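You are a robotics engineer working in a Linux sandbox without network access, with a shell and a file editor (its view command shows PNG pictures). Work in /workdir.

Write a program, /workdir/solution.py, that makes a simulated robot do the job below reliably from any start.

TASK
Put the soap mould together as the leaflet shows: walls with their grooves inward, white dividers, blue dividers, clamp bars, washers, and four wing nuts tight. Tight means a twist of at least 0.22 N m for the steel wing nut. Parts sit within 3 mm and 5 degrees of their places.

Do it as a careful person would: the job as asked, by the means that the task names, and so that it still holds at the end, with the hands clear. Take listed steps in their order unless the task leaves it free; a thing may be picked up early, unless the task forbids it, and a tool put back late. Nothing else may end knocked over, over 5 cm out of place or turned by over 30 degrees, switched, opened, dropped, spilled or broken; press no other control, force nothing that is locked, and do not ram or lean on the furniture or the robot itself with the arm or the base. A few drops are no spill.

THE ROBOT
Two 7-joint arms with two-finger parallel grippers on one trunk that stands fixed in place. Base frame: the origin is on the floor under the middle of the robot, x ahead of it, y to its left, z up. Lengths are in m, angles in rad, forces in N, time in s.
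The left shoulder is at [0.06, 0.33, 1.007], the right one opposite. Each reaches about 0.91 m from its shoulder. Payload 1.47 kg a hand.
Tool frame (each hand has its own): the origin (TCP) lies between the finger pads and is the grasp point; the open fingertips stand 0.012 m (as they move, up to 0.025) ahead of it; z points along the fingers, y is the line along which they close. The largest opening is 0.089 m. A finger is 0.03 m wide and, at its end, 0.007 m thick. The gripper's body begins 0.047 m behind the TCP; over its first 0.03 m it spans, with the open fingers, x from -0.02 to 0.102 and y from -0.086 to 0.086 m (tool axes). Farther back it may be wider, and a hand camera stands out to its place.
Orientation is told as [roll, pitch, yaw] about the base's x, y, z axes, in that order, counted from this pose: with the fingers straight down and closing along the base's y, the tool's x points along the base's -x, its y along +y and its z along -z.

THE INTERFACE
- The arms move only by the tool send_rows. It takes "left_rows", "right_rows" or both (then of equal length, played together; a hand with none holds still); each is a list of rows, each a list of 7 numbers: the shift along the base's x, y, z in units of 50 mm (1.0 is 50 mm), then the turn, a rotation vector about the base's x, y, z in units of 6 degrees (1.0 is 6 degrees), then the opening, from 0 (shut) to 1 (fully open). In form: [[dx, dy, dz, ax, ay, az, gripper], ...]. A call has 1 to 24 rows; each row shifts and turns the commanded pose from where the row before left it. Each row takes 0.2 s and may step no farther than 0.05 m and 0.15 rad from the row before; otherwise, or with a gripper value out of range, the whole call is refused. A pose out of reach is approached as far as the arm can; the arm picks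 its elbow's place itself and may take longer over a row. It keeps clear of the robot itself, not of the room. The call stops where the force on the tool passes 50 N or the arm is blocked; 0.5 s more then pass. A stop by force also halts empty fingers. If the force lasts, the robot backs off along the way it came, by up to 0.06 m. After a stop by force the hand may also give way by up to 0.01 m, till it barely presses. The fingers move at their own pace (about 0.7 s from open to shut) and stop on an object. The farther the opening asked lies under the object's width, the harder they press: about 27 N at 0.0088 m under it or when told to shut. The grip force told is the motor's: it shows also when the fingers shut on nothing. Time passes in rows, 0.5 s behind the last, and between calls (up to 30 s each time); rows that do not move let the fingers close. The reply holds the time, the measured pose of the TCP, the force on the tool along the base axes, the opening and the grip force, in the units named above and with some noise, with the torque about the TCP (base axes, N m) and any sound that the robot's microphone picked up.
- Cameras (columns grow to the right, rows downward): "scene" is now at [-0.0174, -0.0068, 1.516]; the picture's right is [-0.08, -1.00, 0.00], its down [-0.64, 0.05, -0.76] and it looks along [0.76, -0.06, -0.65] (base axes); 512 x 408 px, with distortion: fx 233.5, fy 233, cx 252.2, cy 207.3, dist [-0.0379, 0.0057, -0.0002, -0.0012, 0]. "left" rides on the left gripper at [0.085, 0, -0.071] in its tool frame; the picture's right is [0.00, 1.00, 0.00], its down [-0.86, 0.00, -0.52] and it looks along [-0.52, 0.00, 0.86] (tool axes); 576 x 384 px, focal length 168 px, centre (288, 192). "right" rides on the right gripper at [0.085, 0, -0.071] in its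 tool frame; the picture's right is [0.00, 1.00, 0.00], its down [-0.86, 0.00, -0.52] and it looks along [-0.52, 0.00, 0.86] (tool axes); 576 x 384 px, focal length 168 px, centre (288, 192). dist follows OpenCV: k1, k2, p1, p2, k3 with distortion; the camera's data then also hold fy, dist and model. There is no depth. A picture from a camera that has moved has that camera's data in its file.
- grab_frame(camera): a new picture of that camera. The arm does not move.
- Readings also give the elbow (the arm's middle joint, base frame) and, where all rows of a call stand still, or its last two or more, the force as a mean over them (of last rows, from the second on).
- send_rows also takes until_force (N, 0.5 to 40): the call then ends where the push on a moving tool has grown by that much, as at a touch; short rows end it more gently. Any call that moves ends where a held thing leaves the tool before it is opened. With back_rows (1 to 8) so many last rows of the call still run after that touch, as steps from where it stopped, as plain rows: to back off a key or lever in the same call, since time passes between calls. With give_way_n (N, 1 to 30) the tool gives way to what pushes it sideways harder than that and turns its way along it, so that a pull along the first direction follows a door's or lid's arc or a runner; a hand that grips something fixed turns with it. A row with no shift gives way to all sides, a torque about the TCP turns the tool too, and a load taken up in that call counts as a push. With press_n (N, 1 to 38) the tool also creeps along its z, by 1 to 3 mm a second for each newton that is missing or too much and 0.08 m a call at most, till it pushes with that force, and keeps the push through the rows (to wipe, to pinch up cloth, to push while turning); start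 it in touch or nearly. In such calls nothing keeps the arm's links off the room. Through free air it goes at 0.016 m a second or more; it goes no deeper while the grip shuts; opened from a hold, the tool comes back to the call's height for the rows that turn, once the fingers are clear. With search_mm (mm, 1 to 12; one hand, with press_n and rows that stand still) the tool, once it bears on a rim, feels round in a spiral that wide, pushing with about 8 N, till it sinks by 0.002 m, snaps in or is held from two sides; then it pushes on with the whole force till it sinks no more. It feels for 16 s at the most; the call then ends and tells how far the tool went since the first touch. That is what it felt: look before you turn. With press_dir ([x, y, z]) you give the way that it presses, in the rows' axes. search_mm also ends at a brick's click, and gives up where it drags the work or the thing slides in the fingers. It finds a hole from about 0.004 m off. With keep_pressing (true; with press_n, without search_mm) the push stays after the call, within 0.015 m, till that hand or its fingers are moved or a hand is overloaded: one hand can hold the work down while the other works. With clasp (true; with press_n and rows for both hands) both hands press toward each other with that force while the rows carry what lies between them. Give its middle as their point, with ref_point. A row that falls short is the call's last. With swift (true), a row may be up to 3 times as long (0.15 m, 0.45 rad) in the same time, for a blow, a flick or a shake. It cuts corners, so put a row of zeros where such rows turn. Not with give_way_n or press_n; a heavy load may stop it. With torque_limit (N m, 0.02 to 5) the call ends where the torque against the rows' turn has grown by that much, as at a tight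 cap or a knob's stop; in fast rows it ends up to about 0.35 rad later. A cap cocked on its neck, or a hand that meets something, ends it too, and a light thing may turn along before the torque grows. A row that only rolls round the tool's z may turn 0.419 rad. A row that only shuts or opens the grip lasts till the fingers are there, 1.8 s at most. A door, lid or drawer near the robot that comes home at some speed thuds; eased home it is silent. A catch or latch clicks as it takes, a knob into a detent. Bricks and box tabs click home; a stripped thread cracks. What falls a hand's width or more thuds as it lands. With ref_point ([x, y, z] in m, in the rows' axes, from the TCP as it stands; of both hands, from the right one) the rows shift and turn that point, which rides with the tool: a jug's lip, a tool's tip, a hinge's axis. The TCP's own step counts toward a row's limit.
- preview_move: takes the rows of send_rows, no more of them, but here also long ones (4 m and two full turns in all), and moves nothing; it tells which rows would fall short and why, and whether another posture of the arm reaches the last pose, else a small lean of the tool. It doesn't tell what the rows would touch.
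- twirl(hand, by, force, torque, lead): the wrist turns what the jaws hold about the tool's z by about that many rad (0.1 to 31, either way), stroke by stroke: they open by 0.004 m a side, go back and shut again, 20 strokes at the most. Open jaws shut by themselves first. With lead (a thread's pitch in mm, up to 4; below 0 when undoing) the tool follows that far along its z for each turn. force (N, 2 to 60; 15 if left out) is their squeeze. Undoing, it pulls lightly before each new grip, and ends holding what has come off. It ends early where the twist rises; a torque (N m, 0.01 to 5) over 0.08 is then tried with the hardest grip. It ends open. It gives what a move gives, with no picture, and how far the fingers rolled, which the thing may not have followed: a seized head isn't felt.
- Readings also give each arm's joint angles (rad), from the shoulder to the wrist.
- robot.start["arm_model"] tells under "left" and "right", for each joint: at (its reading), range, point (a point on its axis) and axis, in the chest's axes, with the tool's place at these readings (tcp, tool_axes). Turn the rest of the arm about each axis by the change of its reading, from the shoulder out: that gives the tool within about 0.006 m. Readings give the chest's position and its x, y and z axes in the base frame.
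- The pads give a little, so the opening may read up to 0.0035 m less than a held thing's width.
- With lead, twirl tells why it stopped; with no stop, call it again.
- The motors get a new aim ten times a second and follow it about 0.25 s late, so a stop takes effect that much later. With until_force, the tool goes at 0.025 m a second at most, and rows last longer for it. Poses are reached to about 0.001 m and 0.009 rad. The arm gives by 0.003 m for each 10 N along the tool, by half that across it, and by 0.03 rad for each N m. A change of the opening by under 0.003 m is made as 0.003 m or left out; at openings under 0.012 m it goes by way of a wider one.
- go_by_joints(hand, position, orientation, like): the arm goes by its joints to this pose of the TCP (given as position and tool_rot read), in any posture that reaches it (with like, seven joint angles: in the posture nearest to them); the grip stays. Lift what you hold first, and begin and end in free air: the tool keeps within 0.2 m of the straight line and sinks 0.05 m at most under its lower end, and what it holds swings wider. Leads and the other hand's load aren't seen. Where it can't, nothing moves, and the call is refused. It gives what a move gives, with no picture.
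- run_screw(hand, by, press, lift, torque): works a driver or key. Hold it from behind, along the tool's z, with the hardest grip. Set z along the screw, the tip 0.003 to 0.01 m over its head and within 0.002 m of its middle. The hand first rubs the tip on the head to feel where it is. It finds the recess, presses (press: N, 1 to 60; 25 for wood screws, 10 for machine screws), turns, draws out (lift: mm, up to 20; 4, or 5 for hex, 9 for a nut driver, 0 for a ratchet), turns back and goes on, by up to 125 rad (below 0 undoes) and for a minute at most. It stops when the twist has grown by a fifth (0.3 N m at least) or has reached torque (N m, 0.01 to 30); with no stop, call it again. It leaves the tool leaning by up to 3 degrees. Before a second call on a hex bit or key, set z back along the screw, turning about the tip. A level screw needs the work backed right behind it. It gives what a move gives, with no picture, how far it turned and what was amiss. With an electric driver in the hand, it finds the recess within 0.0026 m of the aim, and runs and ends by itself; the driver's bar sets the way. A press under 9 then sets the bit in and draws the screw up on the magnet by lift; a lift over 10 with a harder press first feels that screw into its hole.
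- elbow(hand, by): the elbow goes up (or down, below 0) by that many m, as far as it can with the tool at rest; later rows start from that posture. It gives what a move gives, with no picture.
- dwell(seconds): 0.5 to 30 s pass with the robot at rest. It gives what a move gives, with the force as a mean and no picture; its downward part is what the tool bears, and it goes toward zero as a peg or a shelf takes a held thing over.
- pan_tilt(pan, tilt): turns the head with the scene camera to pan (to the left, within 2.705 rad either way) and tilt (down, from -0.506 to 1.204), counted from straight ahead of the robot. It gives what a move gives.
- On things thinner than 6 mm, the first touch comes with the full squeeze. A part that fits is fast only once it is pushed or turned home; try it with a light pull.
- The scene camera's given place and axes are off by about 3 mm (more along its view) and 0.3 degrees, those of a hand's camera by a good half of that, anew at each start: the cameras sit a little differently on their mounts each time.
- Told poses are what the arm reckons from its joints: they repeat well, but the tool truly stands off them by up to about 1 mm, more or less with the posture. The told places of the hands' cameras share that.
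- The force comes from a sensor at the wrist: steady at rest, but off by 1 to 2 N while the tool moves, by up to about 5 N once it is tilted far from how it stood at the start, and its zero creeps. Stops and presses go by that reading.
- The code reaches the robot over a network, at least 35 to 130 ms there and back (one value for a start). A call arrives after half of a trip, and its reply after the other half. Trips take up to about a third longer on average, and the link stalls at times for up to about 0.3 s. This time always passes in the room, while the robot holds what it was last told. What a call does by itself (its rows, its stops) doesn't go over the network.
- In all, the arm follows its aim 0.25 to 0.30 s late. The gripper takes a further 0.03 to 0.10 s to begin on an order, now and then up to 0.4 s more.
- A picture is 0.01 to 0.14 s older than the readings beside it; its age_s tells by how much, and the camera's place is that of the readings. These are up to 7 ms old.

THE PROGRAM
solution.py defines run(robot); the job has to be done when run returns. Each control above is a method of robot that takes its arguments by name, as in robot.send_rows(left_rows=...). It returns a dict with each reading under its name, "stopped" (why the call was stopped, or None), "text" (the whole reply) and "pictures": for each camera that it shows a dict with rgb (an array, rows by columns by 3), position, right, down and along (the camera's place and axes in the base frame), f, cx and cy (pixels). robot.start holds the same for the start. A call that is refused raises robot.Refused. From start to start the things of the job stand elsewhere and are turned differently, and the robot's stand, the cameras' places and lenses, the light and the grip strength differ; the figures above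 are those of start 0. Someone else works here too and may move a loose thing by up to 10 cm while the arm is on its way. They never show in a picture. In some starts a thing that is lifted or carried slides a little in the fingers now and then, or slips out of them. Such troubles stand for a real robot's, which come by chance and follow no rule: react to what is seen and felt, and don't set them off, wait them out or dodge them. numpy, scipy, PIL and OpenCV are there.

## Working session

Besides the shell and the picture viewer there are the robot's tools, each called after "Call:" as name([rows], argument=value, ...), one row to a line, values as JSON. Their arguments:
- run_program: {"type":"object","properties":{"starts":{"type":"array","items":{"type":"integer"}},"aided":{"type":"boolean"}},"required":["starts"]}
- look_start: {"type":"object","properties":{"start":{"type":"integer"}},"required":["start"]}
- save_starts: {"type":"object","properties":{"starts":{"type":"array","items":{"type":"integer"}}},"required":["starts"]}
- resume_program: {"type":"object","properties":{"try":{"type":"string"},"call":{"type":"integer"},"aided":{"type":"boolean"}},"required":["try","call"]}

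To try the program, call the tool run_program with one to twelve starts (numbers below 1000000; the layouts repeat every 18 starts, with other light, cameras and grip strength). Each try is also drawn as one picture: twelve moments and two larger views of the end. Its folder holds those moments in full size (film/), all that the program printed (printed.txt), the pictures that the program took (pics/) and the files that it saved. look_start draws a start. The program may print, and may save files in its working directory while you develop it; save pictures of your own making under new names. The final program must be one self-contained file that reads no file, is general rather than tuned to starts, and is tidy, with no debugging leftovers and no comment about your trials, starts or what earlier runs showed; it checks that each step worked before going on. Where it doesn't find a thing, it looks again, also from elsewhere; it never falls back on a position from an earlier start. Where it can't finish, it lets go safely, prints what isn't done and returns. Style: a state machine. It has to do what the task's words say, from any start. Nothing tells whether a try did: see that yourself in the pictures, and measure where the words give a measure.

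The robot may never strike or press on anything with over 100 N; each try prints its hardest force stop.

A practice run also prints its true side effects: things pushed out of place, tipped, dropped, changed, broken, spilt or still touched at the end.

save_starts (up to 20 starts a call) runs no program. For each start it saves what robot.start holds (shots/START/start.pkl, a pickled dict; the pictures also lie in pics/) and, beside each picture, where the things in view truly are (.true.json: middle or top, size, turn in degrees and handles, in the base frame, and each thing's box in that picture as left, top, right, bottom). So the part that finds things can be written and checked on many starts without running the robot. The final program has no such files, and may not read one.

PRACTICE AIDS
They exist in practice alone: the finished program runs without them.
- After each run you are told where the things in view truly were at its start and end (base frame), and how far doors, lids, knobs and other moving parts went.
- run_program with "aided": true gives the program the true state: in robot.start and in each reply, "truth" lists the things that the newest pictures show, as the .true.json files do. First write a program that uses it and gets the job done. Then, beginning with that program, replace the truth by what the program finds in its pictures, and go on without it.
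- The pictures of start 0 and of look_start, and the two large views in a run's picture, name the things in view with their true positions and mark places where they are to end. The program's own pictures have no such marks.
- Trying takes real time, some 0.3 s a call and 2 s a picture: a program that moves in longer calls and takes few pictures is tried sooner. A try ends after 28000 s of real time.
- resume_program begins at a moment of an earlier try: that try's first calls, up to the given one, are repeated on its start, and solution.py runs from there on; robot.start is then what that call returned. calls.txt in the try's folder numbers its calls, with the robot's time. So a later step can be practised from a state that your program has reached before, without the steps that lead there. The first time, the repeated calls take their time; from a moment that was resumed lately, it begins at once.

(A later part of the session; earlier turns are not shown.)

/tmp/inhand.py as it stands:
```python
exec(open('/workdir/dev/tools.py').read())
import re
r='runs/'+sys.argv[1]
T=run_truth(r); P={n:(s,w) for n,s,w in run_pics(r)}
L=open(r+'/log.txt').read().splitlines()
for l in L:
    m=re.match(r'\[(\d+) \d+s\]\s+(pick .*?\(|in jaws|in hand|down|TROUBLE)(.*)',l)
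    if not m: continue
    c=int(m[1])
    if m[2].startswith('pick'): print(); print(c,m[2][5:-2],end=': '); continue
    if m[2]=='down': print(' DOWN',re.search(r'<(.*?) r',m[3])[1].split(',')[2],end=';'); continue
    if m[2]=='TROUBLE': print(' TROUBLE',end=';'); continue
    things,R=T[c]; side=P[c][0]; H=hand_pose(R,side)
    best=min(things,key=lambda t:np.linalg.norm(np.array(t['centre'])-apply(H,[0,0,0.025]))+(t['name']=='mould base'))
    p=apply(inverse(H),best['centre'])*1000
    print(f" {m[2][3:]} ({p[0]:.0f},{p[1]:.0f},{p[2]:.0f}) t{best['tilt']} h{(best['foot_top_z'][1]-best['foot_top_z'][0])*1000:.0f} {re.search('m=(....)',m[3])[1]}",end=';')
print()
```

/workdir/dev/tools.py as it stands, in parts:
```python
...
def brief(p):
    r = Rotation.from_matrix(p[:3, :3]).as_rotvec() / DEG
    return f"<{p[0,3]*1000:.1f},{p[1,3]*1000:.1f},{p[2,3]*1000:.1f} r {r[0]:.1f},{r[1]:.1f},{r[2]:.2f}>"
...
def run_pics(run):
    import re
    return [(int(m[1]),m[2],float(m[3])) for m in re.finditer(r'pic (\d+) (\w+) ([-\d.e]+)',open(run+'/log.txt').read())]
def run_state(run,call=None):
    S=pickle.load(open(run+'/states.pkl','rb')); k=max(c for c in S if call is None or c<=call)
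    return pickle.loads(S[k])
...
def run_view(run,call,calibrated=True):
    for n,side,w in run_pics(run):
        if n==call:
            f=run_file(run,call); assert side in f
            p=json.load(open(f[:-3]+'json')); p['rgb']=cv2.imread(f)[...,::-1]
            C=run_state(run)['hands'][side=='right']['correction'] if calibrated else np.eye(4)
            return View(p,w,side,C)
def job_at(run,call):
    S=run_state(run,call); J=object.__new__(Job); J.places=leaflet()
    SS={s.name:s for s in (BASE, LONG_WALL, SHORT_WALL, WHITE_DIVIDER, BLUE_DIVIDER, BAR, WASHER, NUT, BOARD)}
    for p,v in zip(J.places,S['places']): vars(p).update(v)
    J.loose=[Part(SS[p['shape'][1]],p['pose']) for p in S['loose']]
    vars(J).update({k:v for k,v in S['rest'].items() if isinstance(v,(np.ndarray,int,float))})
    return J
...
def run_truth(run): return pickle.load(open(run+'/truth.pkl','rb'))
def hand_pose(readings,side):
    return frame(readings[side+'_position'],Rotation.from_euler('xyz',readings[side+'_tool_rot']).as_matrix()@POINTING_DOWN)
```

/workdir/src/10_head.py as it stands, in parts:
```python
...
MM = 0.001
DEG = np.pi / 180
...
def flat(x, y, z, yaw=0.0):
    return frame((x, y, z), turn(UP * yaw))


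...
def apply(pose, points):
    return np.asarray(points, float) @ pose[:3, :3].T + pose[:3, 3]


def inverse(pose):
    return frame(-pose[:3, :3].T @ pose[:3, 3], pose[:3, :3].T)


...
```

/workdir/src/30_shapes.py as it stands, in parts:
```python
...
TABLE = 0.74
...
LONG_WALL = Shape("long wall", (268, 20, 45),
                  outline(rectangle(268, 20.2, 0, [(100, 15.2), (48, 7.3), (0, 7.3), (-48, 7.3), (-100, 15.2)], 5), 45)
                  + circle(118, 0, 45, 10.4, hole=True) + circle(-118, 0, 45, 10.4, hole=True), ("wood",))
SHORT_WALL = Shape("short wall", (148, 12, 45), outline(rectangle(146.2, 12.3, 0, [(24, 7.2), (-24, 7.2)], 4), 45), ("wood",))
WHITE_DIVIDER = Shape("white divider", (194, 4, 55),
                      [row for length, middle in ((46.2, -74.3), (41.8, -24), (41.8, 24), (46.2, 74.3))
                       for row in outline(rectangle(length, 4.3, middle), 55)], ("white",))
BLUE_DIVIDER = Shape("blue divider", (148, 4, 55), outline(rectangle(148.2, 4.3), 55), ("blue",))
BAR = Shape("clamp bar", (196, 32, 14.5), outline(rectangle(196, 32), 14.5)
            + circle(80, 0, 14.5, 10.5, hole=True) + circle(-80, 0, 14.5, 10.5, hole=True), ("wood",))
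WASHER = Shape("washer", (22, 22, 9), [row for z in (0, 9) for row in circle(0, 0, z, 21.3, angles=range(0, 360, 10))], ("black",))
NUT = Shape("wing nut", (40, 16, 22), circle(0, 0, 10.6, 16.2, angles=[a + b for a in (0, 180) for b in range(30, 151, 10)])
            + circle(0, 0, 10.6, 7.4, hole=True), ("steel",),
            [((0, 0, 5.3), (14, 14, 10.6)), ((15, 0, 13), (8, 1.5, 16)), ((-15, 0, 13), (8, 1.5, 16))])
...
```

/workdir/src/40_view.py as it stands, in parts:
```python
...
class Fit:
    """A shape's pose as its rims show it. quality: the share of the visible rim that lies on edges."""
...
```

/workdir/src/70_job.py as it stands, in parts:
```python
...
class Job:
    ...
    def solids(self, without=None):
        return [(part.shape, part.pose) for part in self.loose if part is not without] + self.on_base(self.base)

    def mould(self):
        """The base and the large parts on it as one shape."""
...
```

View /tmp/a.png

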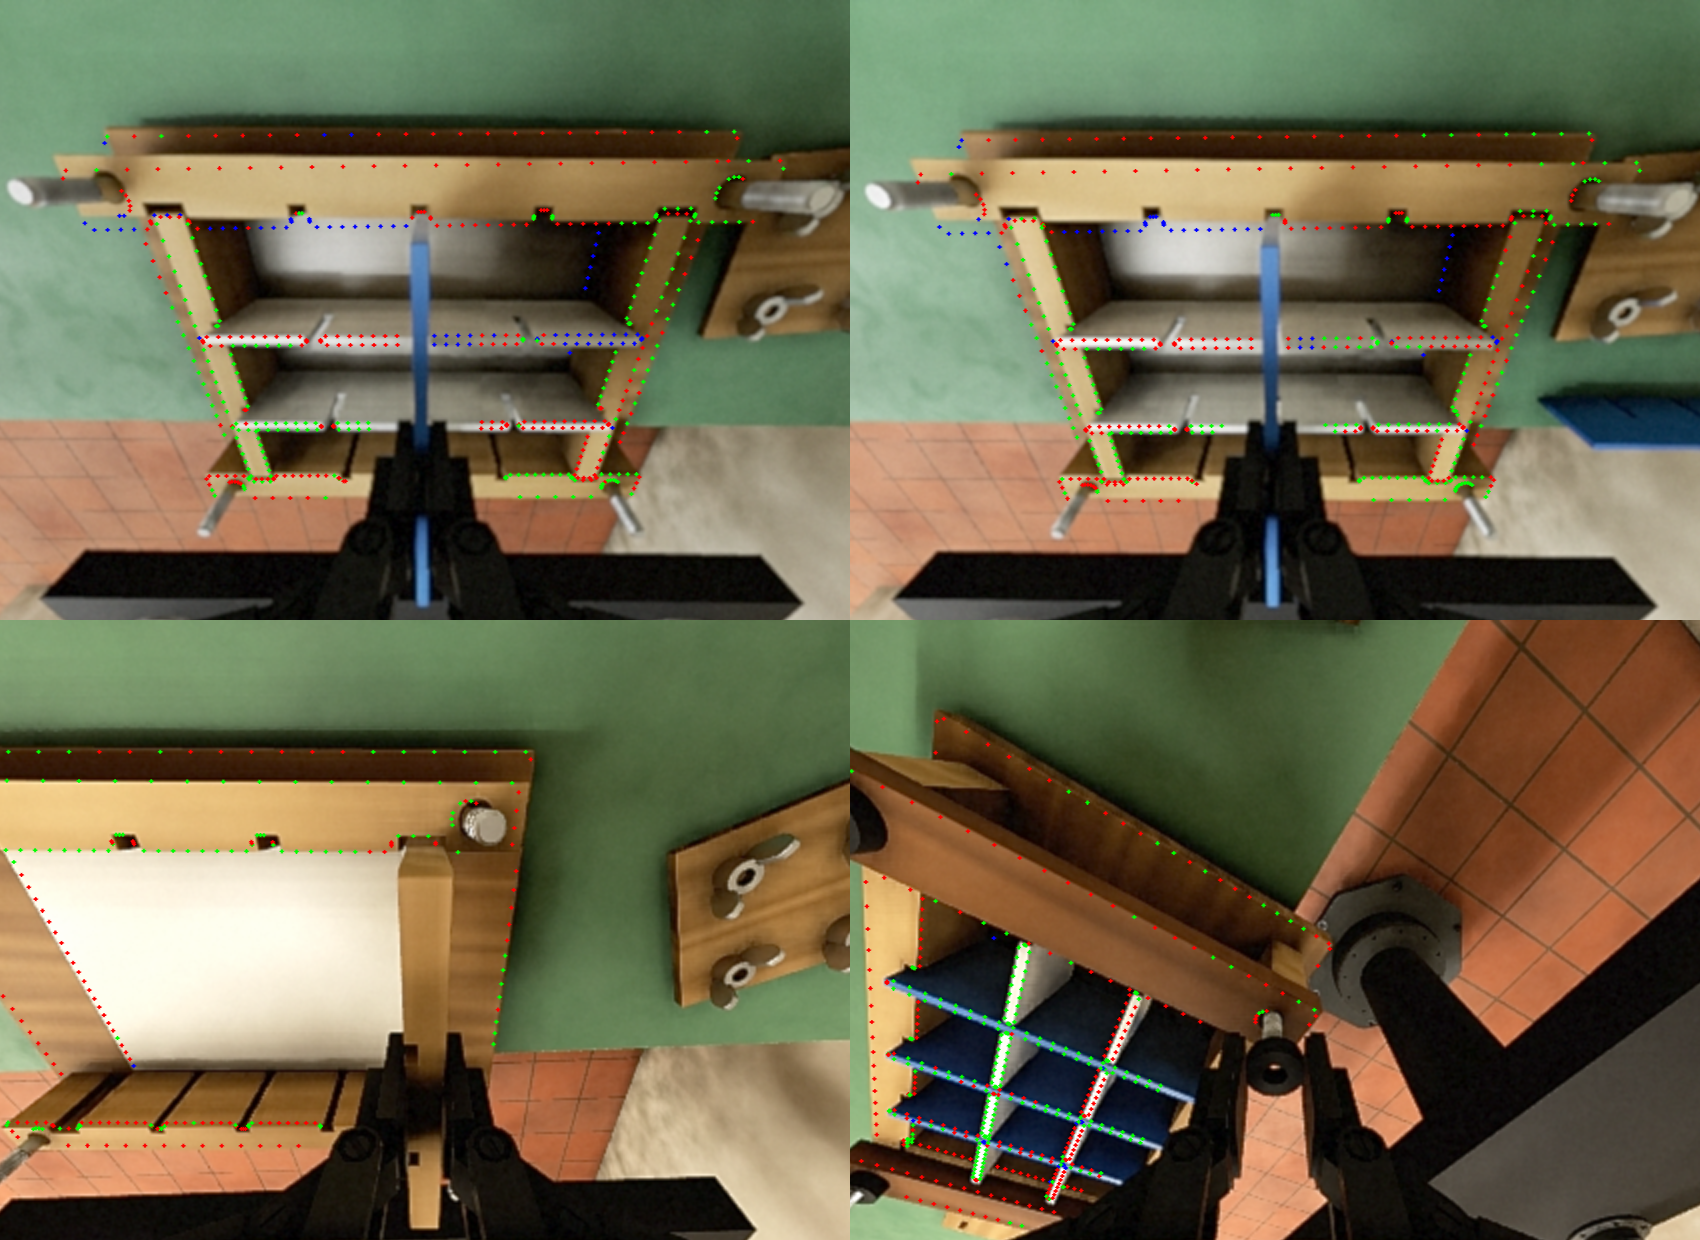

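```bash
cd /workdir && for s in 39 40 41; do echo == $s; python /tmp/inhand.py 017_start$s | sed 's/ TROUBLE;/T;/g' | cut -c1-260; done
```

```text
== 39

51 clamp bar:  jaws (-1,-0,20) t0 h15 0.73; hand (0,0,20) t0 h15 0.60;
68 clamp bar:  jaws (-1,-0,20) t0 h15 0.77; hand (-1,0,25) t0 h16 0.40;
100 long wall:  jaws (2,-0,22) t0 h45 0.76; hand (-1,-1,22) t0 h45 0.68; DOWN 0.3;
119 long wall:  jaws (1,-1,23) t0 h45 0.79; hand (1,0,24) t0 h45 0.63; DOWN 0.7;
138 short wall:  jaws (-1,-1,23) t0 h45 0.67;T;
176 short wall:  jaws (1,-1,22) t0 h45 0.47; hand (-0,1,24) t0 h45 0.56; DOWN 0.8;
196 short wall:  jaws (-0,-1,30) t0 h45 0.75; hand (-1,0,31) t0 h45 0.69; DOWN 0.6;
215 white divider:  jaws (1,0,32) t0 h55 0.45; hand (1,-0,31) t0 h56 0.58; DOWN 0.5;
233 white divider:  jaws (-0,1,31) t0 h55 0.45; hand (-0,-1,32) t0 h56 0.58; DOWN 0.2;
251 blue divider:  jaws (1,-0,32) t0 h55 0.69; hand (2,-0,32) t0 h56 0.69; DOWN 0.2;
269 blue divider:  jaws (0,-0,32) t0 h55 0.69; hand (0,1,32) t0 h56 0.69; DOWN 0.5;
287 blue divider:  jaws (0,0,33) t0 h55 0.69; hand (1,-0,33) t0 h55 0.69; DOWN 0.1;
305 clamp bar:  jaws (1,0,20) t0 h15 0.65; hand (1,0,20) t0 h16 0.83; DOWN 0.4;
324 clamp bar:  jaws (0,0,19) t0 h15 0.61; hand (0,0,20) t0 h15 0.85; DOWN 0.6;
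343 washer:  jaws (1,-1,23) t0 h9 0.38; hand (0,-1,23) t1 h9 0.64; DOWN 19.2; hand (-0,-1,23) t3 h11 0.68; DOWN 0.7;
366 washer:  jaws (1,-1,23) t0 h9 0.34; hand (0,-1,22) t0 h9 0.68; DOWN 0.6;
384 washer:  jaws (1,-1,22) t0 h9 0.38; hand (0,-1,22) t0 h9 0.68; DOWN 1.8;
402 washer:  jaws (0,-1,21) t0 h9 0.25; hand (0,-1,22) t0 h9 0.68; DOWN 1.0;
421 wing nut:  jaws (-149,-120,-37) t0 h15 0.66; hand (-1,-1,49) t0 h9 0.10; hand (0,-1,49) t0 h9 0.00;
546 wing nut:  jaws (-107,-164,-37) t0 h15 0.68; hand (1,-0,49) t0 h9 0.00;
689 wing nut:  jaws (-106,-82,-36) t0 h15 0.68; hand (0,-1,49) t0 h9 0.00;
780 wing nut:  jaws (-65,-123,-37) t0 h15 0.68; hand (-1,0,48) t0 h9 0.00;T;
== 40

50 long wall:  jaws (-0,-2,23) t0 h45 0.71; hand (-3,0,24) t0 h45 0.62;
65 clamp bar:  jaws (1,-0,20) t0 h15 0.69; hand (-0,0,24) t0 h15 0.39;
80 clamp bar:  jaws (-1,-0,20) t0 h15 0.81; hand (-2,1,21) t0 h15 0.53;
113 long wall:  jaws (-0,-2,24) t0 h45 0.70; hand (-2,-0,25) t0 h46 0.69; DOWN 0.6;
132 long wall:  jaws (1,1,23) t0 h45 0.50; hand (-2,-1,23) t0 h47 0.62; DOWN 0.5;
152 short wall:  jaws (-0,-2,24) t0 h45 0.74; hand (-2,1,38) t0 h45 0.27; DOWN 14.4; hand (-2,1,38) t1 h46 0.33; DOWN 14.4; hand (-2,1,37) t3 h52 0.33; DOWN 31.4; hand (-6,1,32) t20 h93 0.26; DOWN 31.1;T; hand (-4,-1,31) t14 h79 0.19;
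232 short wall:  jaws (-2,1,23) t0 h45 0.54; hand (-0,-1,23) t0 h46 0.67;T; hand (0,-1,24) t0 h46 0.56;
292 short wall:  jaws (1,-1,23) t0 h45 0.47; hand (0,-1,23) t0 h45 0.68;T; hand (1,-0,23) t0 h45 0.54;
336 short wall:  jaws (2,-0,23) t0 h45 0.68; hand (2,-2,23) t0 h45 0.68;T; hand (2,-1,24) t0 h45 0.55;
382 short wall:  jaws (1,-1,23) t0 h45 0.56; hand (1,-1,24) t0 h45 0.66;T; hand (1,-1,24) t0 h46 0.55;
426 short wall:  jaws (1,-1,23) t0 h45 0.62; hand (1,-1,23) t0 h45 0.66;T; hand (2,-1,24) t0 h45 0.49;
472 short wall:  jaws (-1,-2,23) t0 h45 0.74; hand (-1,1,23) t0 h45 0.67; DOWN 0.5;T;
521 short wall:  jaws (-2,1,23) t0 h45 0.60; hand (0,-2,24) t0 h45 0.52; DOWN 0.5;
540 white divider:  jaws (-0,-0,33) t0 h55 0.65; hand (-1,-1,33) t0 h56 0.63; DOWN 0.4;
558 white divider:  jaws (0,-1,32) t0 h55 0.65; hand (-0,-1,37) t0 h55 0.57; DOWN 4.3; hand (-0,-1,35) t0 h55 0.58; DOWN 4.2; hand (-1,0,39) t0 h56 0.39; DOWN 6.7; hand (-1,-1,38) t0 h55 0.46; DOWN 5.9;T; hand (-0,-0,38) t0 h56 0.64;
621 white divider:  jaws (-1,-0,32) t0 h55 0.65; hand (-2,-1,32) t0 h56 0.38; DOWN 0.3;
639 blue divider:  jaws (-3,-0,36) t0 h55 0.75; hand (-3,1,36) t0 h55 0.75; DOWN 0.5;
658 blue divider:  jaws (-1,-1,35) t0 h55 0.72; hand (-2,-0,35) t0 h55 0.67; DOWN 0.5;
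680 blue divider:  jaws (-2,-0,34) t0 h55 0.72; hand (-2,-0,34) t0 h55 0.70; DOWN 0.3;
698 clamp bar:  jaws (-1,0,20) t0 h15 0.60; hand (0,0,21) t0 h16 0.80; DOWN -0.1;
717 clamp bar:  jaws (-0,-0,20) t0 h15 0.58; hand (-1,-0,21) t0 h15 0.81; DOWN 0.5;
738 washer:  jaws (-0,-2,23) t0 h9 0.38; hand (0,-2,22) t0 h9 0.71; DOWN 0.7;
756 washer:  jaws (-1,-2,22) t0 h9 0.43; hand (-0,-2,22) t0 h9 0.71; DOWN 0.7;
774 washer:  jaws (-1,-2,22) t0 h9 0.47; hand (-0,-1,23) t0 h9 0.71;T; hand (0,-1,22) t0 h9 0.71;
819 washer:  jaws (-0,-1,22) t0 h9 0.34; hand (-1,-1,22) t0 h9 0.71;T; hand (1,-1,22) t0 h9 0.59;
862 washer: T;
898 washer: T;
932 washer: T;
968 washer: T;
1002 washer: T;
== 41

50 long wall:  jaws (-26,-0,23) t0 h45 0.70; hand (-27,-0,23) t0 h45 0.78;
65 clamp bar:  jaws (-1,0,20) t0 h15 0.83; hand (0,1,21) t0 h16 0.64;
80 clamp bar:  jaws (-2,0,20) t0 h15 0.71; hand (-1,1,20) t0 h15 0.59;
113 long wall:  jaws (-1,-0,23) t0 h45 0.67; hand (-0,0,24) t0 h45 0.74; DOWN 0.5;
132 long wall:  jaws (0,0,23) t0 h45 0.47; hand (-0,-0,24) t0 h46 0.45; DOWN 0.8;
152 short wall:  jaws (-1,-1,23) t1 h45 0.59; hand (-0,1,24) t0 h45 0.58; DOWN 0.2;
172 short wall:  jaws (-1,-1,23) t0 h45 0.60; hand (-1,-1,23) t0 h45 0.53; DOWN 0.3;
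191 white divider:  jaws (-2,2,34) t0 h55 0.64; hand (-3,0,33) t0 h56 0.62; DOWN 0.4;
209 white divider:  jaws (-1,1,34) t0 h55 0.67; hand (-1,1,33) t0 h55 0.67; DOWN 0.3;
229 blue divider:  jaws (0,2,33) t0 h55 0.69; hand (-0,1,39) t0 h55 0.42; DOWN 6.0; hand (0,0,38) t0 h56 0.52; DOWN 6.0; hand (-1,1,37) t1 h57 0.55; DOWN 32.7; hand (-0,1,37) t1 h56 0.52; DOWN 5.2;T;T;T;T;T;T;T;
```

```bash
cd /workdir && cat > /tmp/lat.py <<'E'
exec(open('/workdir/dev/tools.py').read())
import re,collections
SS={s.name:s for s in (LONG_WALL,SHORT_WALL,WHITE_DIVIDER,BLUE_DIVIDER,BAR,WASHER,NUT)}
res=collections.defaultdict(list)
for r in sorted(glob.glob('runs/'+sys.argv[1]+'*')):
    T=run_truth(r); P={n:(s,w) for n,s,w in run_pics(r)}
    L=open(r+'/log.txt').read().splitlines()
    first=False
    for i,l in enumerate(L):
        if ' pick ' in l: first=True
        m=re.match(r'\[(\d+) \d+s\]\s+in jaws <(.*?),',l)
        if m: jaw=float(m[2])
        m=re.match(r'\[(\d+) \d+s\]\s+in hand <(.*?),',l)
        if not m or not first: continue
        first=False
        c=int(m[1]); mm=re.match(r'.*mould \((.*?),(.*?),(.*?) (.*?)\).*m=(....)',L[i+1])
        if not mm or float(mm[5])<0.7: continue
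        base=flat(float(mm[1])*MM,float(mm[2])*MM,TABLE,float(mm[4])*DEG)
        S=run_state(r,c-1); held=S['rest']['held']; shape=SS[S['rest']['part'][1]['shape'][1]]
        if shape is NUT: continue
        things,R=T[c]; side=P[c][0]; H=hand_pose(R,side)
        best=min(things,key=lambda t:np.linalg.norm(np.array(t['centre'])-apply(H,[0,0,0.025]))+(t['name']=='mould base'))
        tb=[t for t in things if t['name']=='mould base'][0]
        part=H@held; mid=apply(part,[0,0,shape.size[2]/2])
        e=(np.array(best['centre'])-tb['centre'])-(mid-base[:3,3]-(0,0,0.0495))
        e=H[:3,:3].T@e*1000
        sgn=np.sign(held[0,0])
        res[shape.name].append((e[0],e[1],e[2],jaw*sgn,float(m[2])*sgn))
        if abs(e[0])>1.3 or abs(e[1])>1.3: print(r[-2:],c,shape.name,side,np.round(e,1),jaw*sgn,float(m[2])*sgn)
for k,v in res.items():
    v=np.array(v); ok=v[:,2]<2.5
    print(k,len(v),'mean',v[:,:2].mean(0),'sd',v[:,:2].std(0),'jaw resid',(v[:,0]-v[:,3]).mean().round(2),(v[:,0]-v[:,3]).std().round(2),'hand resid',(v[ok,0]-v[ok,4]).mean().round(2),(v[ok,0]-v[ok,4]).std().round(2))
E
python /tmp/lat.py 017
```

```text
38 144 long wall left [-1.5 -0.7  0. ] -0.2 0.2
38 255 short wall left [-1.8 -0.7 -0. ] 0.9 0.4
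38 394 blue divider right [ 0.3 -1.5 -0.5] 0.1 1.7
38 412 blue divider right [ 0.7 -1.5  2.3] 0.0 0.4
39 110 long wall left [-1.9  1.3 -1.1] -0.3 -1.6
39 129 long wall left [ 1.3 -0.9  0.2] -0.2 1.0
39 187 short wall left [0.9 2.2 0.3] 1.4 0.1
39 206 short wall left [-1.2 -2.3 -0.2] 0.1 -0.3
39 225 white divider right [ 2.2 -1.6 -0.5] -0.1 0.3
39 243 white divider right [ 2.4 -1.9 -0.2] 0.2 0.7
39 261 blue divider right [-0.3 -1.8 -0.6] 0.3 0.5
39 334 clamp bar right [ 0.7 -1.4 -1. ] 0.1 -1.0
39 376 washer left [-1.5 -0.7 -0.4] -0.1 -1.0
39 394 washer left [-0.4 -2.7 -0.3] 0.6 -0.4
40 143 long wall left [ 0.2 -1.7 -0.9] -0.4 0.5
40 550 white divider right [ 0.9 -1.6 -0.2] 0.0 1.2
40 568 white divider right [ 1.3 -1.7  3.9] -0.1 2.2
40 649 blue divider right [1.9 1.4 0.3] 0.1 -0.2
40 669 blue divider right [1.3 1.2 0.5] 0.2 -0.6
40 727 clamp bar right [-1.3 -1.2 -0.3] 0.0 -0.1
40 766 washer left [-1.8 -0.3 -0.6] -0.4 0.1
43 125 long wall left [-0.  -1.7 -0.6] 0.1 -0.6
43 164 short wall left [-1.8 -0.9 -0.5] 0.5 -0.7
long wall 12 mean [-0.58 -0.57] sd [0.86 0.78] jaw resid -0.42 0.85 hand resid -0.34 0.74
short wall 15 mean [-0.5  -0.15] sd [0.85 0.97] jaw resid -0.8 1.23 hand resid -0.27 1.18
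white divider 12 mean [ 0.89 -0.63] sd [0.75 0.94] jaw resid 1.05 0.67 hand resid 0.87 0.63
blue divider 9 mean [ 0.37 -0.5 ] sd [0.85 1.09] jaw resid 0.2 0.91 hand resid 0.3 1.26
clamp bar 3 mean [-0.4  -1.15] sd [0.84 0.25] jaw resid -0.47 0.8 hand resid -0.2 1.35
washer 3 mean [-1.25 -1.2 ] sd [0.63 1.05] jaw resid -1.29 0.22 hand resid -0.82 0.83
```

```bash
cd /workdir && W=170 ./lg 017_start39 900 | sed -n '/^\[138 /,/^\[150 /p' | head -14; grep "^14[5-7] " runs/017_start39/trace.txt | tr '|' '\n' | grep -v "right_\|chest\|head\|elbow" | tr '\n' '|' | cut -c1-1800; echo; W=170 ./lg 017_start42 900 | sed -n '/^\[350 /,/^\[358 /p'; grep "^358 " runs/017_start42/trace.txt | tr '|' '\n' | grep -v "left_\|chest\|head\|elbow" | tr '\n' '|' | cut -c1-1200
```

```text
[138 271s] mould (518.4,-10.9,740.0 -91.36) moved <-0.4,-0.3,0.0 r 0.0,0.0,0.04>  m=0.84 n=361
[138 271s]   seated near long wall <-0.9,0.3,0.7 r -0.0,0.1,-0.03>  m=0.87 n=217
[138 271s] pick short wall (730.5,270.4,740.0 179.39) left grip <0.0,0.0,46.0 r 0.0,180.0,0.00> to (516.0,-110.8,759.6 -1.36) 4.9
[140 275s]   seen <0.0,0.5,0.0 r 0.0,0.0,-0.12>  m=0.96 n=74
[142 276s]   seen <-0.5,-0.0,0.0 r 0.0,0.0,0.00>  m=0.80 n=74
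[144 280s]   gripped 0.0118 <0.7,0.3,-0.2 r 0.0,-0.1,0.17> [-0.1, 0.2, 0.1]
[145 280s]   in jaws <0.9,-0.4,0.0 r 0.0,0.0,-0.02>  m=0.67 n=26
[146 282s]   stop: stopped in row 8 (left hand): the held thing left the tool; the commanded pose is now the measured one
[146 282s] TROUBLE the short wall did not come up
[169 307s] untwist right [0.604, -0.302, -0.852, 2.232, -0.251, 1.124, -0.117] [-0.309, -0.192, -0.012, 2.239, -0.002, 1.096, -0.323] <0.4,-0.2,-0.0 r 0.0,0.0,-0.18>
[173 312s] survey (518.7,-11.3,740.0 -91.21) m=0.85 n=2310
[173 312s] mould (518.7,-11.3,740.0 -91.21) moved <-0.0,0.0,0.0 r 0.0,0.0,-0.00>  m=0.84 n=2338
[176 348s] untwist left [0.719, -0.347, -0.946, 2.232, -0.312, 1.134, -0.068] [-0.311, -0.194, -0.01, 2.241, -0.002, 1.094, -0.323] <-0.3,0.5,0.3 r -0.0,-0.0,0.14>
[176 348s] pick short wall (741.0,273.1,740.0 177.85) left grip <0.0,0.0,46.0 r 0.0,180.0,0.00> to (516.6,-111.3,759.6 -1.21) 4.9
145 grab_frame {'camera': 'left'} => taken|146 send_rows {'left_rows': 8} => time: 281.8 | left_position: [0.732, 0.27, 0.8483] | left_tool_rot: [0.0, 0.0, 3.126] | left_contact_force: [0.0, 0.1, -0.7] | left_ft_torque: [-0.01, 0.0, 0.0] | left_width: 0.0 | left_gripper_force: 19.5 | left_joint angles: [0.213, 0.855, -0.206, 1.138, 0.169, 1.164, -0.007] | left joints allow a turn about the tool's z of: [3.316, -3.316] | stopped in row 8 (left hand): the held thing left the tool; the commanded pose is now the measured one|147 send_rows {'left_rows': 1} => time: 282.8 | left_position: [0.7319, 0.2699, 0.8483] | left_tool_rot: [0.0, 0.0, 3.126] | left_contact_force: [-0.1, -0.2, -0.4] | left_mean force: [-0.02, -0.01, -0.43] | left_ft_torque: [0.03, -0.02, 0.0] | left_width: 0.0129 | left_gripper_force: 0.1 | left_joint angles: [0.213, 0.855, -0.206, 1.138, 0.169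, 1.164, -0.007] | left joints allow a turn about the tool's z of: [3.316, -3.316] |

[350 658s] survey (511.1,2.5,740.0 -89.51) m=0.64 n=3702
[350 658s] mould (511.1,2.5,740.0 -89.53) moved <0.0,-0.0,0.0 r 0.0,0.0,-0.01>  m=0.64 n=3705
[350 658s] pick blue divider (460.5,-269.7,740.0 89.94) right grip <0.0,0.0,60.0 r 180.0,-0.0,0.00> to (511.1,2.5,759.6 0.47) 4.1
[352 688s]   seen <0.2,0.3,0.0 r 0.0,0.0,0.06>  m=0.91 n=54
[354 690s]   seen <4.4,0.2,0.0 r 0.0,0.0,-0.10>  m=0.61 n=54
[356 693s]   gripped 0.0039 <0.6,0.3,0.5 r -0.4,-0.2,-0.20> [-0.6, -0.3, 0.0]
[357 693s]   in jaws <-4.2,0.6,0.0 r 0.0,0.0,0.20>  m=0.65 n=15
[358 695s]   stop: stopped in row 8 (right hand): the held thing left the tool; the commanded pose is now the measured one
358 send_rows {'right_rows': 8} => time: 695.3 | right_position: [0.4604, -0.2647, 0.8613] | right_tool_rot: [0.007, -0.004, -1.569] | right_contact_force: [-0.7, 0.2, -0.2] | right_ft_torque: [-0.04, -0.09, 0.02] | right_width: 0.0 | right_gripper_force: 16.6 | right_joint angles: [0.476, -0.061, -0.312, 2.438, -0.033, 0.754, -1.386] | right joints allow a turn about the tool's z of: [4.363, -1.571] | stopped in row 8 (right hand): the held thing left the tool; the commanded pose is now the measured one|
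```

```bash
cd /workdir && cat > /tmp/cases.py <<'E'
exec(open('/workdir/dev/tools.py').read())
import re,collections
SS={s.name:s for s in (LONG_WALL,SHORT_WALL,WHITE_DIVIDER,BLUE_DIVIDER,BAR,WASHER,NUT)}
def cases(prefix):
  for r in sorted(glob.glob('runs/'+prefix+'*')):
    T=run_truth(r); P={n:(s,w) for n,s,w in run_pics(r)}
    L=open(r+'/log.txt').read().splitlines()
    first=False
    for i,l in enumerate(L):
        if ' pick ' in l: first=True
        m=re.match(r'\[(\d+) \d+s\]\s+in hand <(.*?),',l)
        if not m or not first: continue
        first=False
        c=int(m[1])
        if ' mould ' not in L[i+1]: continue
        S=run_state(r,c-1); held=S['rest']['held']; shape=SS[S['rest']['part'][1]['shape'][1]]
        if shape is NUT: continue
        things,R=T[c]; side=P[c][0]; H=hand_pose(R,side)
        best=min(things,key=lambda t:np.linalg.norm(np.array(t['centre'])-apply(H,[0,0,0.025]))+(t['name']=='mould base'))
        tb=[t for t in things if t['name']=='mould base'][0]
        yield r,c,shape,side,held,H,best,tb
E
cat > /tmp/lat2.py <<'E'
exec(open('/tmp/cases.py').read())
out=[]
for r,c,shape,side,held,H,best,tb in cases('017'):
    if tb['centre'][0]<0.5145: continue
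    J=job_at(r,c-1); v=run_view(r,c); part=H@held
    sol=J.solids()+[(shape,part)]
    f0=Fit([v],J.mould(),J.base,sol)
    f1=Fit([v],J.mould(),f0.pose,sol,np.array([2*MM,2*MM,2*MM,0.5*DEG,0.5*DEG,1*DEG]),search=False)
    mid=apply(part,[0,0,shape.size[2]/2]); true_rel=np.array(best['centre'])-tb['centre']
    row=[]
    for f in (f0,f1):
        e=true_rel-(mid-apply(f.pose,[0,0,0.0495])); row+=list((H[:3,:3].T@e*1000)[:2])
    eb=(np.array(tb['centre'])-apply(f0.pose,[0,0,0.0495]))*1000; ep=(np.array(best['centre'])-mid)*1000
    print(r[-2:],c,f'{shape.name:14s}',side[0],np.round(row,1),'base',np.round(eb[:2],1),'part',np.round(ep,1),brief(inverse(f0.pose)@f1.pose),round(f0.merit,2),round(f1.merit,2))
    out.append(row)
out=np.array(out); print(np.sqrt((out**2).mean(0)))
E
python /tmp/lat2.py
```

```text
38 125 long wall      l [-1.3 -0.1 -1.4  0.5] base [-0.3  0.5] part [-0.2  1.8 -0.2] <0.1,-0.4,-0.5 r 0.1,-0.1,0.05> 0.97 0.98
38 144 long wall      l [-1.4 -0.7 -1.5 -0.4] base [0.2 1. ] part [-0.5 -0.5 -0.5] <0.0,0.3,-0.4 r -0.0,0.0,0.02> 0.97 0.97
38 170 short wall     l [-1.1 -0.3 -1.2  0.1] base [0.1 0.6] part [ 1.2  0.3 -1. ] <-0.4,0.2,-0.4 r 0.1,-0.1,-0.02> 0.97 0.98
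38 189 short wall     l [-0.9 -0.  -1.   0. ] base [-0.5  0.7] part [-1.4  0.8 -3.6] <0.0,0.1,-0.0 r 0.1,-0.0,0.02> 0.85 0.85
38 255 short wall     l [-1.8 -0.8 -1.8 -0.3] base [-0.1  0.5] part [-1.9  1.2 -0.5] <0.4,0.1,-0.1 r 0.2,0.1,-0.03> 0.78 0.79
39 110 long wall      l [-1.9  1.3 -1.9  1.1] base [ 1.9 -1. ] part [0.7 0.9 0.6] <0.0,0.2,0.3 r 0.0,-0.1,0.05> 0.94 0.94
39 129 long wall      l [ 1.4 -1.   1.2 -0.7] base [ 1.3 -0.7] part [ 0.4  0.6 -0.7] <0.1,0.3,-0.3 r 0.1,0.1,0.08> 0.94 0.96
39 187 short wall     l [0.9 2.2 1.  2.1] base [ 1.1 -1.6] part [ 0.3  0.6 -0.8] <0.1,-0.4,0.1 r -0.3,0.0,0.01> 0.88 0.89
39 206 short wall     l [-1.2 -2.3 -1.3 -1.5] base [ 1.8 -2.3] part [ 0.7  0.  -0.8] <0.5,-0.1,-0.3 r -0.1,0.3,-0.05> 0.8 0.93
39 225 white divider  r [ 2.2 -1.5  2.1 -1.5] base [ 1.4 -1.3] part [-0.1  0.9 -0. ] <-0.0,0.0,0.1 r 0.0,0.1,-0.01> 0.81 0.81
39 243 white divider  r [ 2.4 -1.9  2.4 -1.9] base [ 1.2 -1.9] part [-0.7  0.5 -0.3] <-0.1,-0.0,-0.1 r -0.1,0.1,0.01> 0.75 0.75
39 261 blue divider   r [-0.3 -1.8 -0.2 -1.7] base [ 1.2 -1.4] part [0.9 0.4 0.1] <0.1,0.1,0.3 r 0.0,-0.0,-0.00> 0.74 0.76
39 279 blue divider   r [-0.9 -0.5 -1.  -0.5] base [ 0.7 -1.2] part [-0.2 -0.7 -0.2] <0.1,-0.3,-0.1 r -0.2,-0.1,-0.03> 0.74 0.75
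39 297 blue divider   r [ 0.6 -1.2  0.7 -1.3] base [ 0.3 -1. ] part [ 0.9  0.2 -0.3] <-0.0,0.0,-0.1 r -0.0,-0.1,0.00> 0.72 0.75
39 316 clamp bar      r [ 1.  -0.3  0.6  0.6] base [-0.6 -0.5] part [ 0.4 -0.2  0.7] <1.1,-0.4,-0.9 r -0.0,-0.2,0.07> 0.69 0.71
39 334 clamp bar      r [ 0.7 -1.4  0.2 -2.3] base [-0.5 -1.4] part [ 0.2 -0.   0.5] <-1.1,-0.6,-0.9 r -0.1,0.3,-0.04> 0.82 0.82
39 353 washer         l [-1.6 -1.4 -1.6 -1.2] base [ 1.7 -1.6] part [0.9 0.5 0.8] <0.0,-0.2,0.2 r -0.1,0.1,-0.05> 0.66 0.64
39 376 washer         l [-1.5 -0.6 -1.6 -0.5] base [ 1.3 -0.7] part [ 0.3  0.7 -0.1] <0.1,-0.2,-0.0 r -0.1,-0.0,-0.03> 0.75 0.75
39 394 washer         l [-0.4 -2.7 -0.5 -2.6] base [-0.6 -1.5] part [ 1.6  0.1 -0.2] <-0.1,-0.3,0.1 r -0.2,0.1,0.08> 0.74 0.76
39 412 washer         l [-0.  -1.5 -0.2 -1.6] base [-0.3 -0.9] part [ 0.5  0.4 -0.5] <0.0,-0.2,0.3 r -0.2,-0.2,-0.04> 0.55 0.57
40 123 long wall      l [-0.8 -0.2 -0.7 -0.1] base [0.1 0.9] part [ 0.4  1.7 -0.5] <0.0,-0.0,0.1 r 0.1,0.1,-0.03> 0.98 0.98
40 143 long wall      l [ 0.1 -1.7  0.2  0. ] base [-1.   1.6] part [0.7 1.4 0.4] <0.2,-1.5,1.4 r 0.4,-0.1,-0.18> 0.83 0.94
40 163 short wall     l [-0.7  0.9 -0.7  0.7] base [0.8 0. ] part [  1.5   1.  -13.5] <0.2,0.1,0.2 r 0.1,-0.0,-0.02> 0.91 0.94
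41 123 long wall      l [-0.6 -0.6 -0.4 -0.3] base [-0.8  0.3] part [-0.2  1.  -0.7] <0.1,-0.2,-0.1 r 0.1,0.2,-0.03> 0.97 0.97
41 143 long wall      l [ 0.4 -0.9  0.5 -0.8] base [-0.9  0.4] part [ 0.   0.  -0.5] <0.0,0.1,-0.1 r 0.1,0.1,0.05> 0.98 0.98
41 163 short wall     l [-0.9  0.1 -1.   0.2] base [-0.   0.7] part [ 0.9  0.8 -0.4] <-0.2,0.3,-0.4 r 0.3,0.1,-0.03> 0.94 0.95
41 182 short wall     l [-0.2 -0.  -0.3  0.7] base [-1.3  0.5] part [-1.5  0.5  0.3] <0.5,-0.1,-0.2 r 0.0,0.2,-0.10> 0.78 0.85
41 201 white divider  r [-0.4  1.  -0.4  0.8] base [-0.5 -1.3] part [ 0.5 -1.6 -0.4] <-0.1,-0.1,-0.5 r 0.1,0.1,-0.04> 0.92 0.95
41 219 white divider  r [0.7 0.8 0.7 0.8] base [-0.4 -1.4] part [ 0.4 -0.8  0.1] <-0.2,0.1,-0.1 r 0.2,0.2,0.03> 0.85 0.87
41 239 blue divider   r [ 0.5 -0.   0.4 -0.2] base [-0.5 -1. ] part [-0.  -1.  -6.6] <-0.1,-0.0,-0.6 r 0.2,-0.0,0.01> 0.78 0.79
42 125 long wall      l [-1.2 -0.1 -1.2  0.3] base [ 0.5 -0.5] part [ 0.6  0.7 -4.4] <-0.0,-0.3,-0.4 r 0.0,-0.0,-0.01> 0.93 0.94
[1.13 1.21 1.13 1.13]
```

```bash
cd /workdir && cat > /tmp/v.py <<'E'
exec(open('/workdir/dev/tools.py').read())
import re
r='runs/017_start39'; T=run_truth(r)
for l in open(r+'/log.txt'):
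    m=re.match(r'\[(\d+) \d+s\] (mould|survey) (\(.*?\)).*m=(....)',l)
    if m and int(m[1])<345:
        c=int(m[1]); c=max(k for k in T if k<=c)
        tb=[t for t in T[c][0] if t['name']=='mould base']
        print(c,m[3],m[4],[(t['centre'],t['yaw'],t['tilt'],t['foot_top_z'],t['size']) for t in tb])
    if 'calibrated' in l: print(l.strip())
E
python /tmp/v.py
```

```text
27 (742.0,-46.1,740.0 -89.51) 0.88 [([0.742, -0.047, 0.789], -90.0, 0, [0.74, 0.839], [0.296, 0.208, 0.099])]
[38 64s] calibrated left <2.1,0.2,1.6 r -0.0,0.0,0.07> 0.96
[49 87s] calibrated right <0.3,-0.6,-1.5 r -0.1,0.1,0.05> 0.96
49 (741.9,-46.7,740.0 -89.55) 0.93 [([0.742, -0.047, 0.789], -90.0, 0, [0.74, 0.839], [0.296, 0.208, 0.099])]
87 (741.1,-46.8,740.0 -89.58) 0.99 [([0.742, -0.047, 0.789], -90.0, 0, [0.74, 0.839], [0.296, 0.208, 0.099])]
91 (741.3,-46.8,740.0 -89.56) 0.85 [([0.742, -0.047, 0.789], -90.0, 0, [0.74, 0.839], [0.296, 0.208, 0.099])]
100 (519.0,-10.9,740.0 -91.27) 0.98 [([0.52, -0.012, 0.789], -91.0, 0, [0.74, 0.839], [0.296, 0.208, 0.099])]
110 (518.1,-11.0,740.0 -91.43) 0.94 [([0.52, -0.012, 0.789], -91.0, 0, [0.74, 0.839], [0.296, 0.208, 0.099])]
119 (518.2,-11.2,740.0 -91.25) 0.81 [([0.52, -0.012, 0.789], -91.0, 0, [0.74, 0.839], [0.296, 0.208, 0.099])]
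129 (518.7,-11.3,740.0 -91.40) 0.94 [([0.52, -0.012, 0.789], -91.0, 0, [0.74, 0.839], [0.296, 0.208, 0.099])]
138 (518.4,-10.9,740.0 -91.36) 0.84 [([0.52, -0.012, 0.789], -91.0, 0, [0.74, 0.839], [0.296, 0.208, 0.099])]
173 (518.7,-11.3,740.0 -91.21) 0.85 [([0.52, -0.012, 0.789], -91.0, 0, [0.74, 0.839], [0.296, 0.208, 0.099])]
173 (518.7,-11.3,740.0 -91.21) 0.84 [([0.52, -0.012, 0.789], -91.0, 0, [0.74, 0.839], [0.296, 0.208, 0.099])]
187 (518.9,-10.4,740.0 -91.41) 0.88 [([0.52, -0.012, 0.789], -91.0, 0, [0.74, 0.839], [0.296, 0.208, 0.099])]
196 (518.3,-10.4,740.0 -91.34) 0.83 [([0.52, -0.012, 0.789], -91.0, 0, [0.74, 0.839], [0.296, 0.208, 0.099])]
206 (518.2,-9.7,740.0 -91.22) 0.80 [([0.52, -0.012, 0.789], -91.0, 0, [0.74, 0.839], [0.296, 0.208, 0.099])]
214 (518.0,-10.6,740.0 -91.27) 0.80 [([0.52, -0.012, 0.789], -91.0, 0, [0.74, 0.839], [0.296, 0.208, 0.099])]
225 (518.6,-10.7,740.0 -91.11) 0.81 [([0.52, -0.012, 0.789], -91.0, 0, [0.74, 0.839], [0.296, 0.208, 0.099])]
233 (519.1,-10.7,740.0 -91.14) 0.81 [([0.52, -0.012, 0.789], -91.0, 0, [0.74, 0.839], [0.296, 0.208, 0.099])]
243 (518.8,-10.1,740.0 -91.12) 0.75 [([0.52, -0.012, 0.789], -91.0, 0, [0.74, 0.839], [0.296, 0.208, 0.099])]
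251 (519.0,-10.8,740.0 -91.15) 0.84 [([0.52, -0.012, 0.789], -91.0, 0, [0.74, 0.839], [0.296, 0.208, 0.099])]
261 (518.8,-10.6,740.0 -91.13) 0.74 [([0.52, -0.012, 0.789], -91.0, 0, [0.74, 0.839], [0.296, 0.208, 0.099])]
269 (519.5,-10.8,740.0 -91.10) 0.75 [([0.52, -0.012, 0.789], -91.0, 0, [0.74, 0.839], [0.296, 0.208, 0.099])]
279 (519.3,-10.8,740.0 -91.10) 0.74 [([0.52, -0.012, 0.789], -91.0, 0, [0.74, 0.839], [0.296, 0.208, 0.099])]
287 (520.2,-10.6,740.0 -91.28) 0.69 [([0.52, -0.012, 0.789], -91.0, 0, [0.74, 0.839], [0.296, 0.208, 0.099])]
297 (519.7,-11.0,740.0 -91.14) 0.72 [([0.52, -0.012, 0.789], -91.0, 0, [0.74, 0.839], [0.296, 0.208, 0.099])]
305 (520.8,-10.8,740.0 -91.15) 0.66 [([0.52, -0.012, 0.789], -91.0, 0, [0.74, 0.839], [0.296, 0.208, 0.099])]
316 (520.6,-11.5,740.0 -91.01) 0.69 [([0.52, -0.012, 0.789], -91.0, 0, [0.74, 0.839], [0.296, 0.208, 0.099])]
324 (521.0,-11.0,740.0 -91.11) 0.65 [([0.52, -0.012, 0.789], -91.0, 0, [0.74, 0.839], [0.296, 0.208, 0.099])]
334 (520.5,-10.6,740.0 -91.11) 0.82 [([0.52, -0.012, 0.789], -91.0, 0, [0.74, 0.839], [0.296, 0.208, 0.099])]
342 (521.0,-11.1,740.0 -91.09) 0.70 [([0.52, -0.012, 0.789], -91.0, 0, [0.74, 0.839], [0.296, 0.208, 0.099])]
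```

```bash
cd /workdir && W=130 ./lg 017_start39 900 | grep "hover\|down\|seated\|touch\|turned\|pulled\|TROUBLE\|stop" | sed -n '3,80p'
```

```text
[111 224s]   hover <-0.6,-0.8,82.3 r -0.2,0.0,-0.33> [0.1, -0.1, -1.9]
[113 232s]   down None <-0.4,-0.7,0.3 r -0.1,0.1,-0.28> [-0.9, 0.6, 2.3]
[119 240s]   seated far long wall <0.4,-0.5,0.5 r 0.0,0.0,-0.38>  m=0.87 n=253
[130 255s]   hover <0.1,0.1,82.5 r -0.0,0.2,0.01> [0.0, 0.2, -1.7]
[132 262s]   down None <0.2,0.4,0.7 r -0.0,0.3,0.01> [-0.4, -2.3, 2.0]
[138 271s]   seated near long wall <-0.9,0.3,0.7 r -0.0,0.1,-0.03>  m=0.87 n=217
[146 282s]   stop: stopped in row 8 (left hand): the held thing left the tool; the commanded pose is now the measured one
[146 282s] TROUBLE the short wall did not come up
[188 366s]   hover <-0.9,-0.2,47.6 r -0.0,0.1,0.08> [0.0, -0.2, -1.1]
[189 370s]   down None <-1.3,-0.6,0.8 r -0.1,0.2,0.20> [-1.4, -1.1, 5.4]
[196 382s]   seated right short wall <-1.0,-0.1,-0.0 r 0.0,-0.1,0.19>  m=0.93 n=117
[207 399s]   hover <0.2,-0.3,47.8 r -0.1,-0.1,-0.07> [0.2, -0.3, -1.0]
[208 403s]   down None <-0.3,1.5,0.6 r 0.0,0.7,0.09> [-1.9, -0.5, 4.2]
[214 410s]   seated left short wall <1.0,0.0,0.6 r 0.0,0.1,0.15>  m=0.98 n=148
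[226 428s]   hover <-0.2,-0.3,47.5 r 0.1,0.1,0.07> [0.2, -0.3, -0.3]
[227 432s]   down None <0.1,1.0,0.5 r 0.3,-0.0,-0.04> [-0.5, -1.0, 4.8]
[233 440s]   seated far white divider <-1.1,0.0,0.1 r -0.0,-0.2,0.12>  m=0.75 n=184
[244 456s]   hover <-0.3,0.1,47.4 r 0.1,-0.1,0.25> [0.3, -0.5, -0.1]
[245 460s]   down touch@17 <0.6,0.4,0.2 r 0.1,-0.1,0.25> [0.4, -1.5, 0.2]
[251 468s]   seated near white divider <-1.2,-0.3,0.1 r 0.0,-0.1,0.27>  m=0.87 n=184
[262 485s]   hover <0.2,-0.8,58.1 r -0.1,0.0,-0.11> [0.1, -0.5, 0.0]
[263 490s]   down touch@21 <-0.3,0.1,0.2 r 0.0,0.0,0.00> [0.5, -1.4, 0.4]
[269 497s]   seated middle blue divider <-0.2,-0.2,0.5 r -0.0,0.1,0.04>  m=0.62 n=108
[280 514s]   hover <-0.1,-0.2,57.9 r 0.2,0.1,0.14> [0.2, -0.3, 0.0]
[281 519s]   down None <-0.6,0.1,0.5 r 0.1,0.1,0.03> [-1.2, -1.5, 4.8]
[287 525s]   seated left blue divider <0.3,0.0,0.5 r -0.0,0.0,0.38>  m=0.70 n=108
[298 543s]   hover <0.2,0.0,57.6 r -0.2,-0.1,0.12> [0.2, -0.2, 0.2]
[299 548s]   down touch@21 <-0.8,-0.4,0.1 r -0.2,-0.1,0.12> [-0.1, -0.2, 0.8]
[305 554s]   seated right blue divider <0.2,-0.2,0.4 r 0.0,0.1,0.02>  m=0.91 n=85
[317 574s]   hover <0.2,0.3,37.6 r -0.2,-0.1,0.01> [0.4, 0.1, -0.3]
[318 577s]   down None <-0.2,0.2,0.4 r -0.1,0.1,0.01> [-0.3, -1.1, 4.0]
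[324 584s]   seated left clamp bar <0.1,0.1,-0.2 r 0.0,-0.1,0.18>  m=0.81 n=132
[335 601s]   hover <1.0,0.3,37.6 r -0.2,-0.1,-0.07> [0.3, -0.3, -0.3]
[336 604s]   down None <-0.3,0.1,0.6 r 0.2,0.1,-0.07> [-2.2, -1.8, 6.6]
[342 610s]   seated right clamp bar <0.3,-0.6,0.2 r -0.0,-0.1,-0.22>  m=0.90 n=107
[354 629s]   hover <0.1,0.6,22.6 r 0.1,0.3,-0.17> [0.6, 0.6, -0.6]
[355 631s]   down touch@5 <1.1,0.5,19.2 r -0.1,-0.1,-0.24> [0.7, 0.3, 0.0]
[359 634s]   hover <-0.8,0.2,23.5 r -0.0,-0.0,0.28> [0.4, 0.5, -0.5]
[360 636s]   down None <-0.2,-1.0,0.7 r -0.1,-0.2,0.26> [-0.5, -0.6, 3.8]
[366 642s]   seated far right washer <-0.2,-0.2,1.1 r 0.0,0.0,0.00>  m=0.75 n=66
[377 658s]   hover <0.7,-0.2,22.8 r -0.0,0.1,0.10> [0.7, 0.8, -0.3]
[378 660s]   down None <1.0,0.0,0.6 r 0.0,-0.1,0.10> [-0.5, 1.2, 4.3]
[384 667s]   seated far left washer <-0.3,-0.0,0.7 r 0.0,0.0,0.00>  m=0.73 n=65
[395 683s]   hover <0.4,0.1,22.4 r 0.1,-0.1,0.02> [0.4, 0.7, -0.5]
[396 685s]   down touch@9 <0.1,-1.4,1.8 r -0.0,0.1,0.02> [-2.7, 1.0, 1.5]
[402 692s]   seated near right washer <-0.2,-0.7,0.6 r 0.0,0.0,0.00>  m=0.54 n=45
[413 707s]   hover <-0.4,0.3,22.5 r 0.1,0.1,0.16> [0.2, 0.6, -0.6]
[414 710s]   down touch@9 <0.0,-0.3,1.0 r 0.1,0.1,0.16> [-0.4, 0.3, 0.2]
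[420 716s]   seated near left washer <-0.3,-0.2,1.9 r 0.0,0.0,0.00>  m=0.85 n=66
[433 737s]   hover <0.5,-0.3,14.4 r -0.1,0.1,0.16> [0.3, -0.3, 0.4]
[434 739s]   touch <0.3,-0.2,11.0 r -0.1,0.1,0.10> [0.2, 0.0, 1.1]
[435 742s]   turned <-2.0,0.4,10.9 r 0.6,0.1,140.59> [0.7, -1.0, 4.0]
[436 744s]   pulled <-1.3,0.8,13.8 r 0.1,-0.3,140.88> [0.5, -0.4, 0.3]
[441 753s]   hover <0.4,-0.3,13.8 r 0.2,-0.1,0.04> [0.4, -0.2, 0.4]
[442 755s]   touch <-0.1,0.3,8.2 r 0.2,-0.1,0.04> [0.4, -0.5, 0.8]
[443 758s]   turned <-0.8,0.8,7.2 r 0.1,0.2,140.81> [-1.5, -0.9, 4.3]
[444 760s]   pulled <-0.8,0.8,7.3 r 0.0,0.1,141.10> [-0.7, 0.4, -5.8]
[473 834s]   stop: stopped in row 16 (right hand): the torque grew by the amount asked; the commanded pose is now the measured one
[521 914s]   stop: stopped in row 22 (right hand): the torque grew by the amount asked; the commanded pose is now the measured one
[546 945s]   seated far right wing nut <0.1,0.6,1.1 r 0.0,0.0,0.00>  m=0.55 n=88
[558 963s]   hover <0.1,0.4,13.1 r 0.1,0.2,-0.10> [0.4, -0.2, 0.4]
[559 965s]   touch <-0.4,0.4,11.0 r 0.1,0.2,-0.10> [0.3, -0.6, 1.0]
[560 968s]   turned <0.5,0.1,7.8 r 0.2,-0.3,159.52> [0.1, -1.3, 3.5]
[561 970s]   pulled <0.4,0.1,7.8 r 0.4,-0.2,159.52> [2.3, 1.1, -2.6]
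[602 1071s]   stop: stopped in row 14 (right hand): the torque grew by the amount asked; the commanded pose is now the measured on
[641 1123s]   stop: stopped in row 17 (right hand): the torque grew by the amount asked; the commanded pose is now the measured on
[689 1180s]   seated far left wing nut <-0.0,-0.2,0.6 r 0.0,0.0,0.00>  m=0.66 n=88
[701 1198s]   hover <-0.2,0.2,14.4 r -0.1,-0.2,-0.10> [0.3, -0.2, 0.4]
[702 1200s]   touch <0.3,0.3,8.2 r -0.1,-0.2,-0.16> [0.5, -0.2, 1.0]
[703 1204s]   turned <0.2,0.6,7.3 r -0.2,-0.2,149.15> [0.1, -0.6, 5.4]
[704 1206s]   pulled <0.2,0.6,7.3 r -0.2,-0.2,149.21> [3.9, -1.1, -4.5]
[749 1332s]   stop: stopped in row 21 (right hand): the torque grew by the amount asked; the commanded pose is now the measured on
[778 1368s]   seated near right wing nut <-0.1,-0.2,1.4 r 0.0,0.0,0.00>  m=0.58 n=66
[792 1389s]   hover <0.1,0.2,14.0 r -0.1,0.1,-0.01> [0.6, 0.0, 0.8]
[793 1391s]   touch <-1.2,-0.5,8.5 r -0.1,0.3,-0.01> [0.4, -0.4, 1.2]
[794 1395s]   turned <3.0,-1.8,8.5 r -0.4,0.2,139.21> [1.4, -0.8, 5.2]
[795 1396s]   pulled <2.6,-2.1,8.7 r -0.2,0.3,139.27> [4.4, 0.5, 0.0]
[807 1423s]   stop: stopped in row 1 (right hand): the force on the tool passed its limit at 50 N (the readings are from after the
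```

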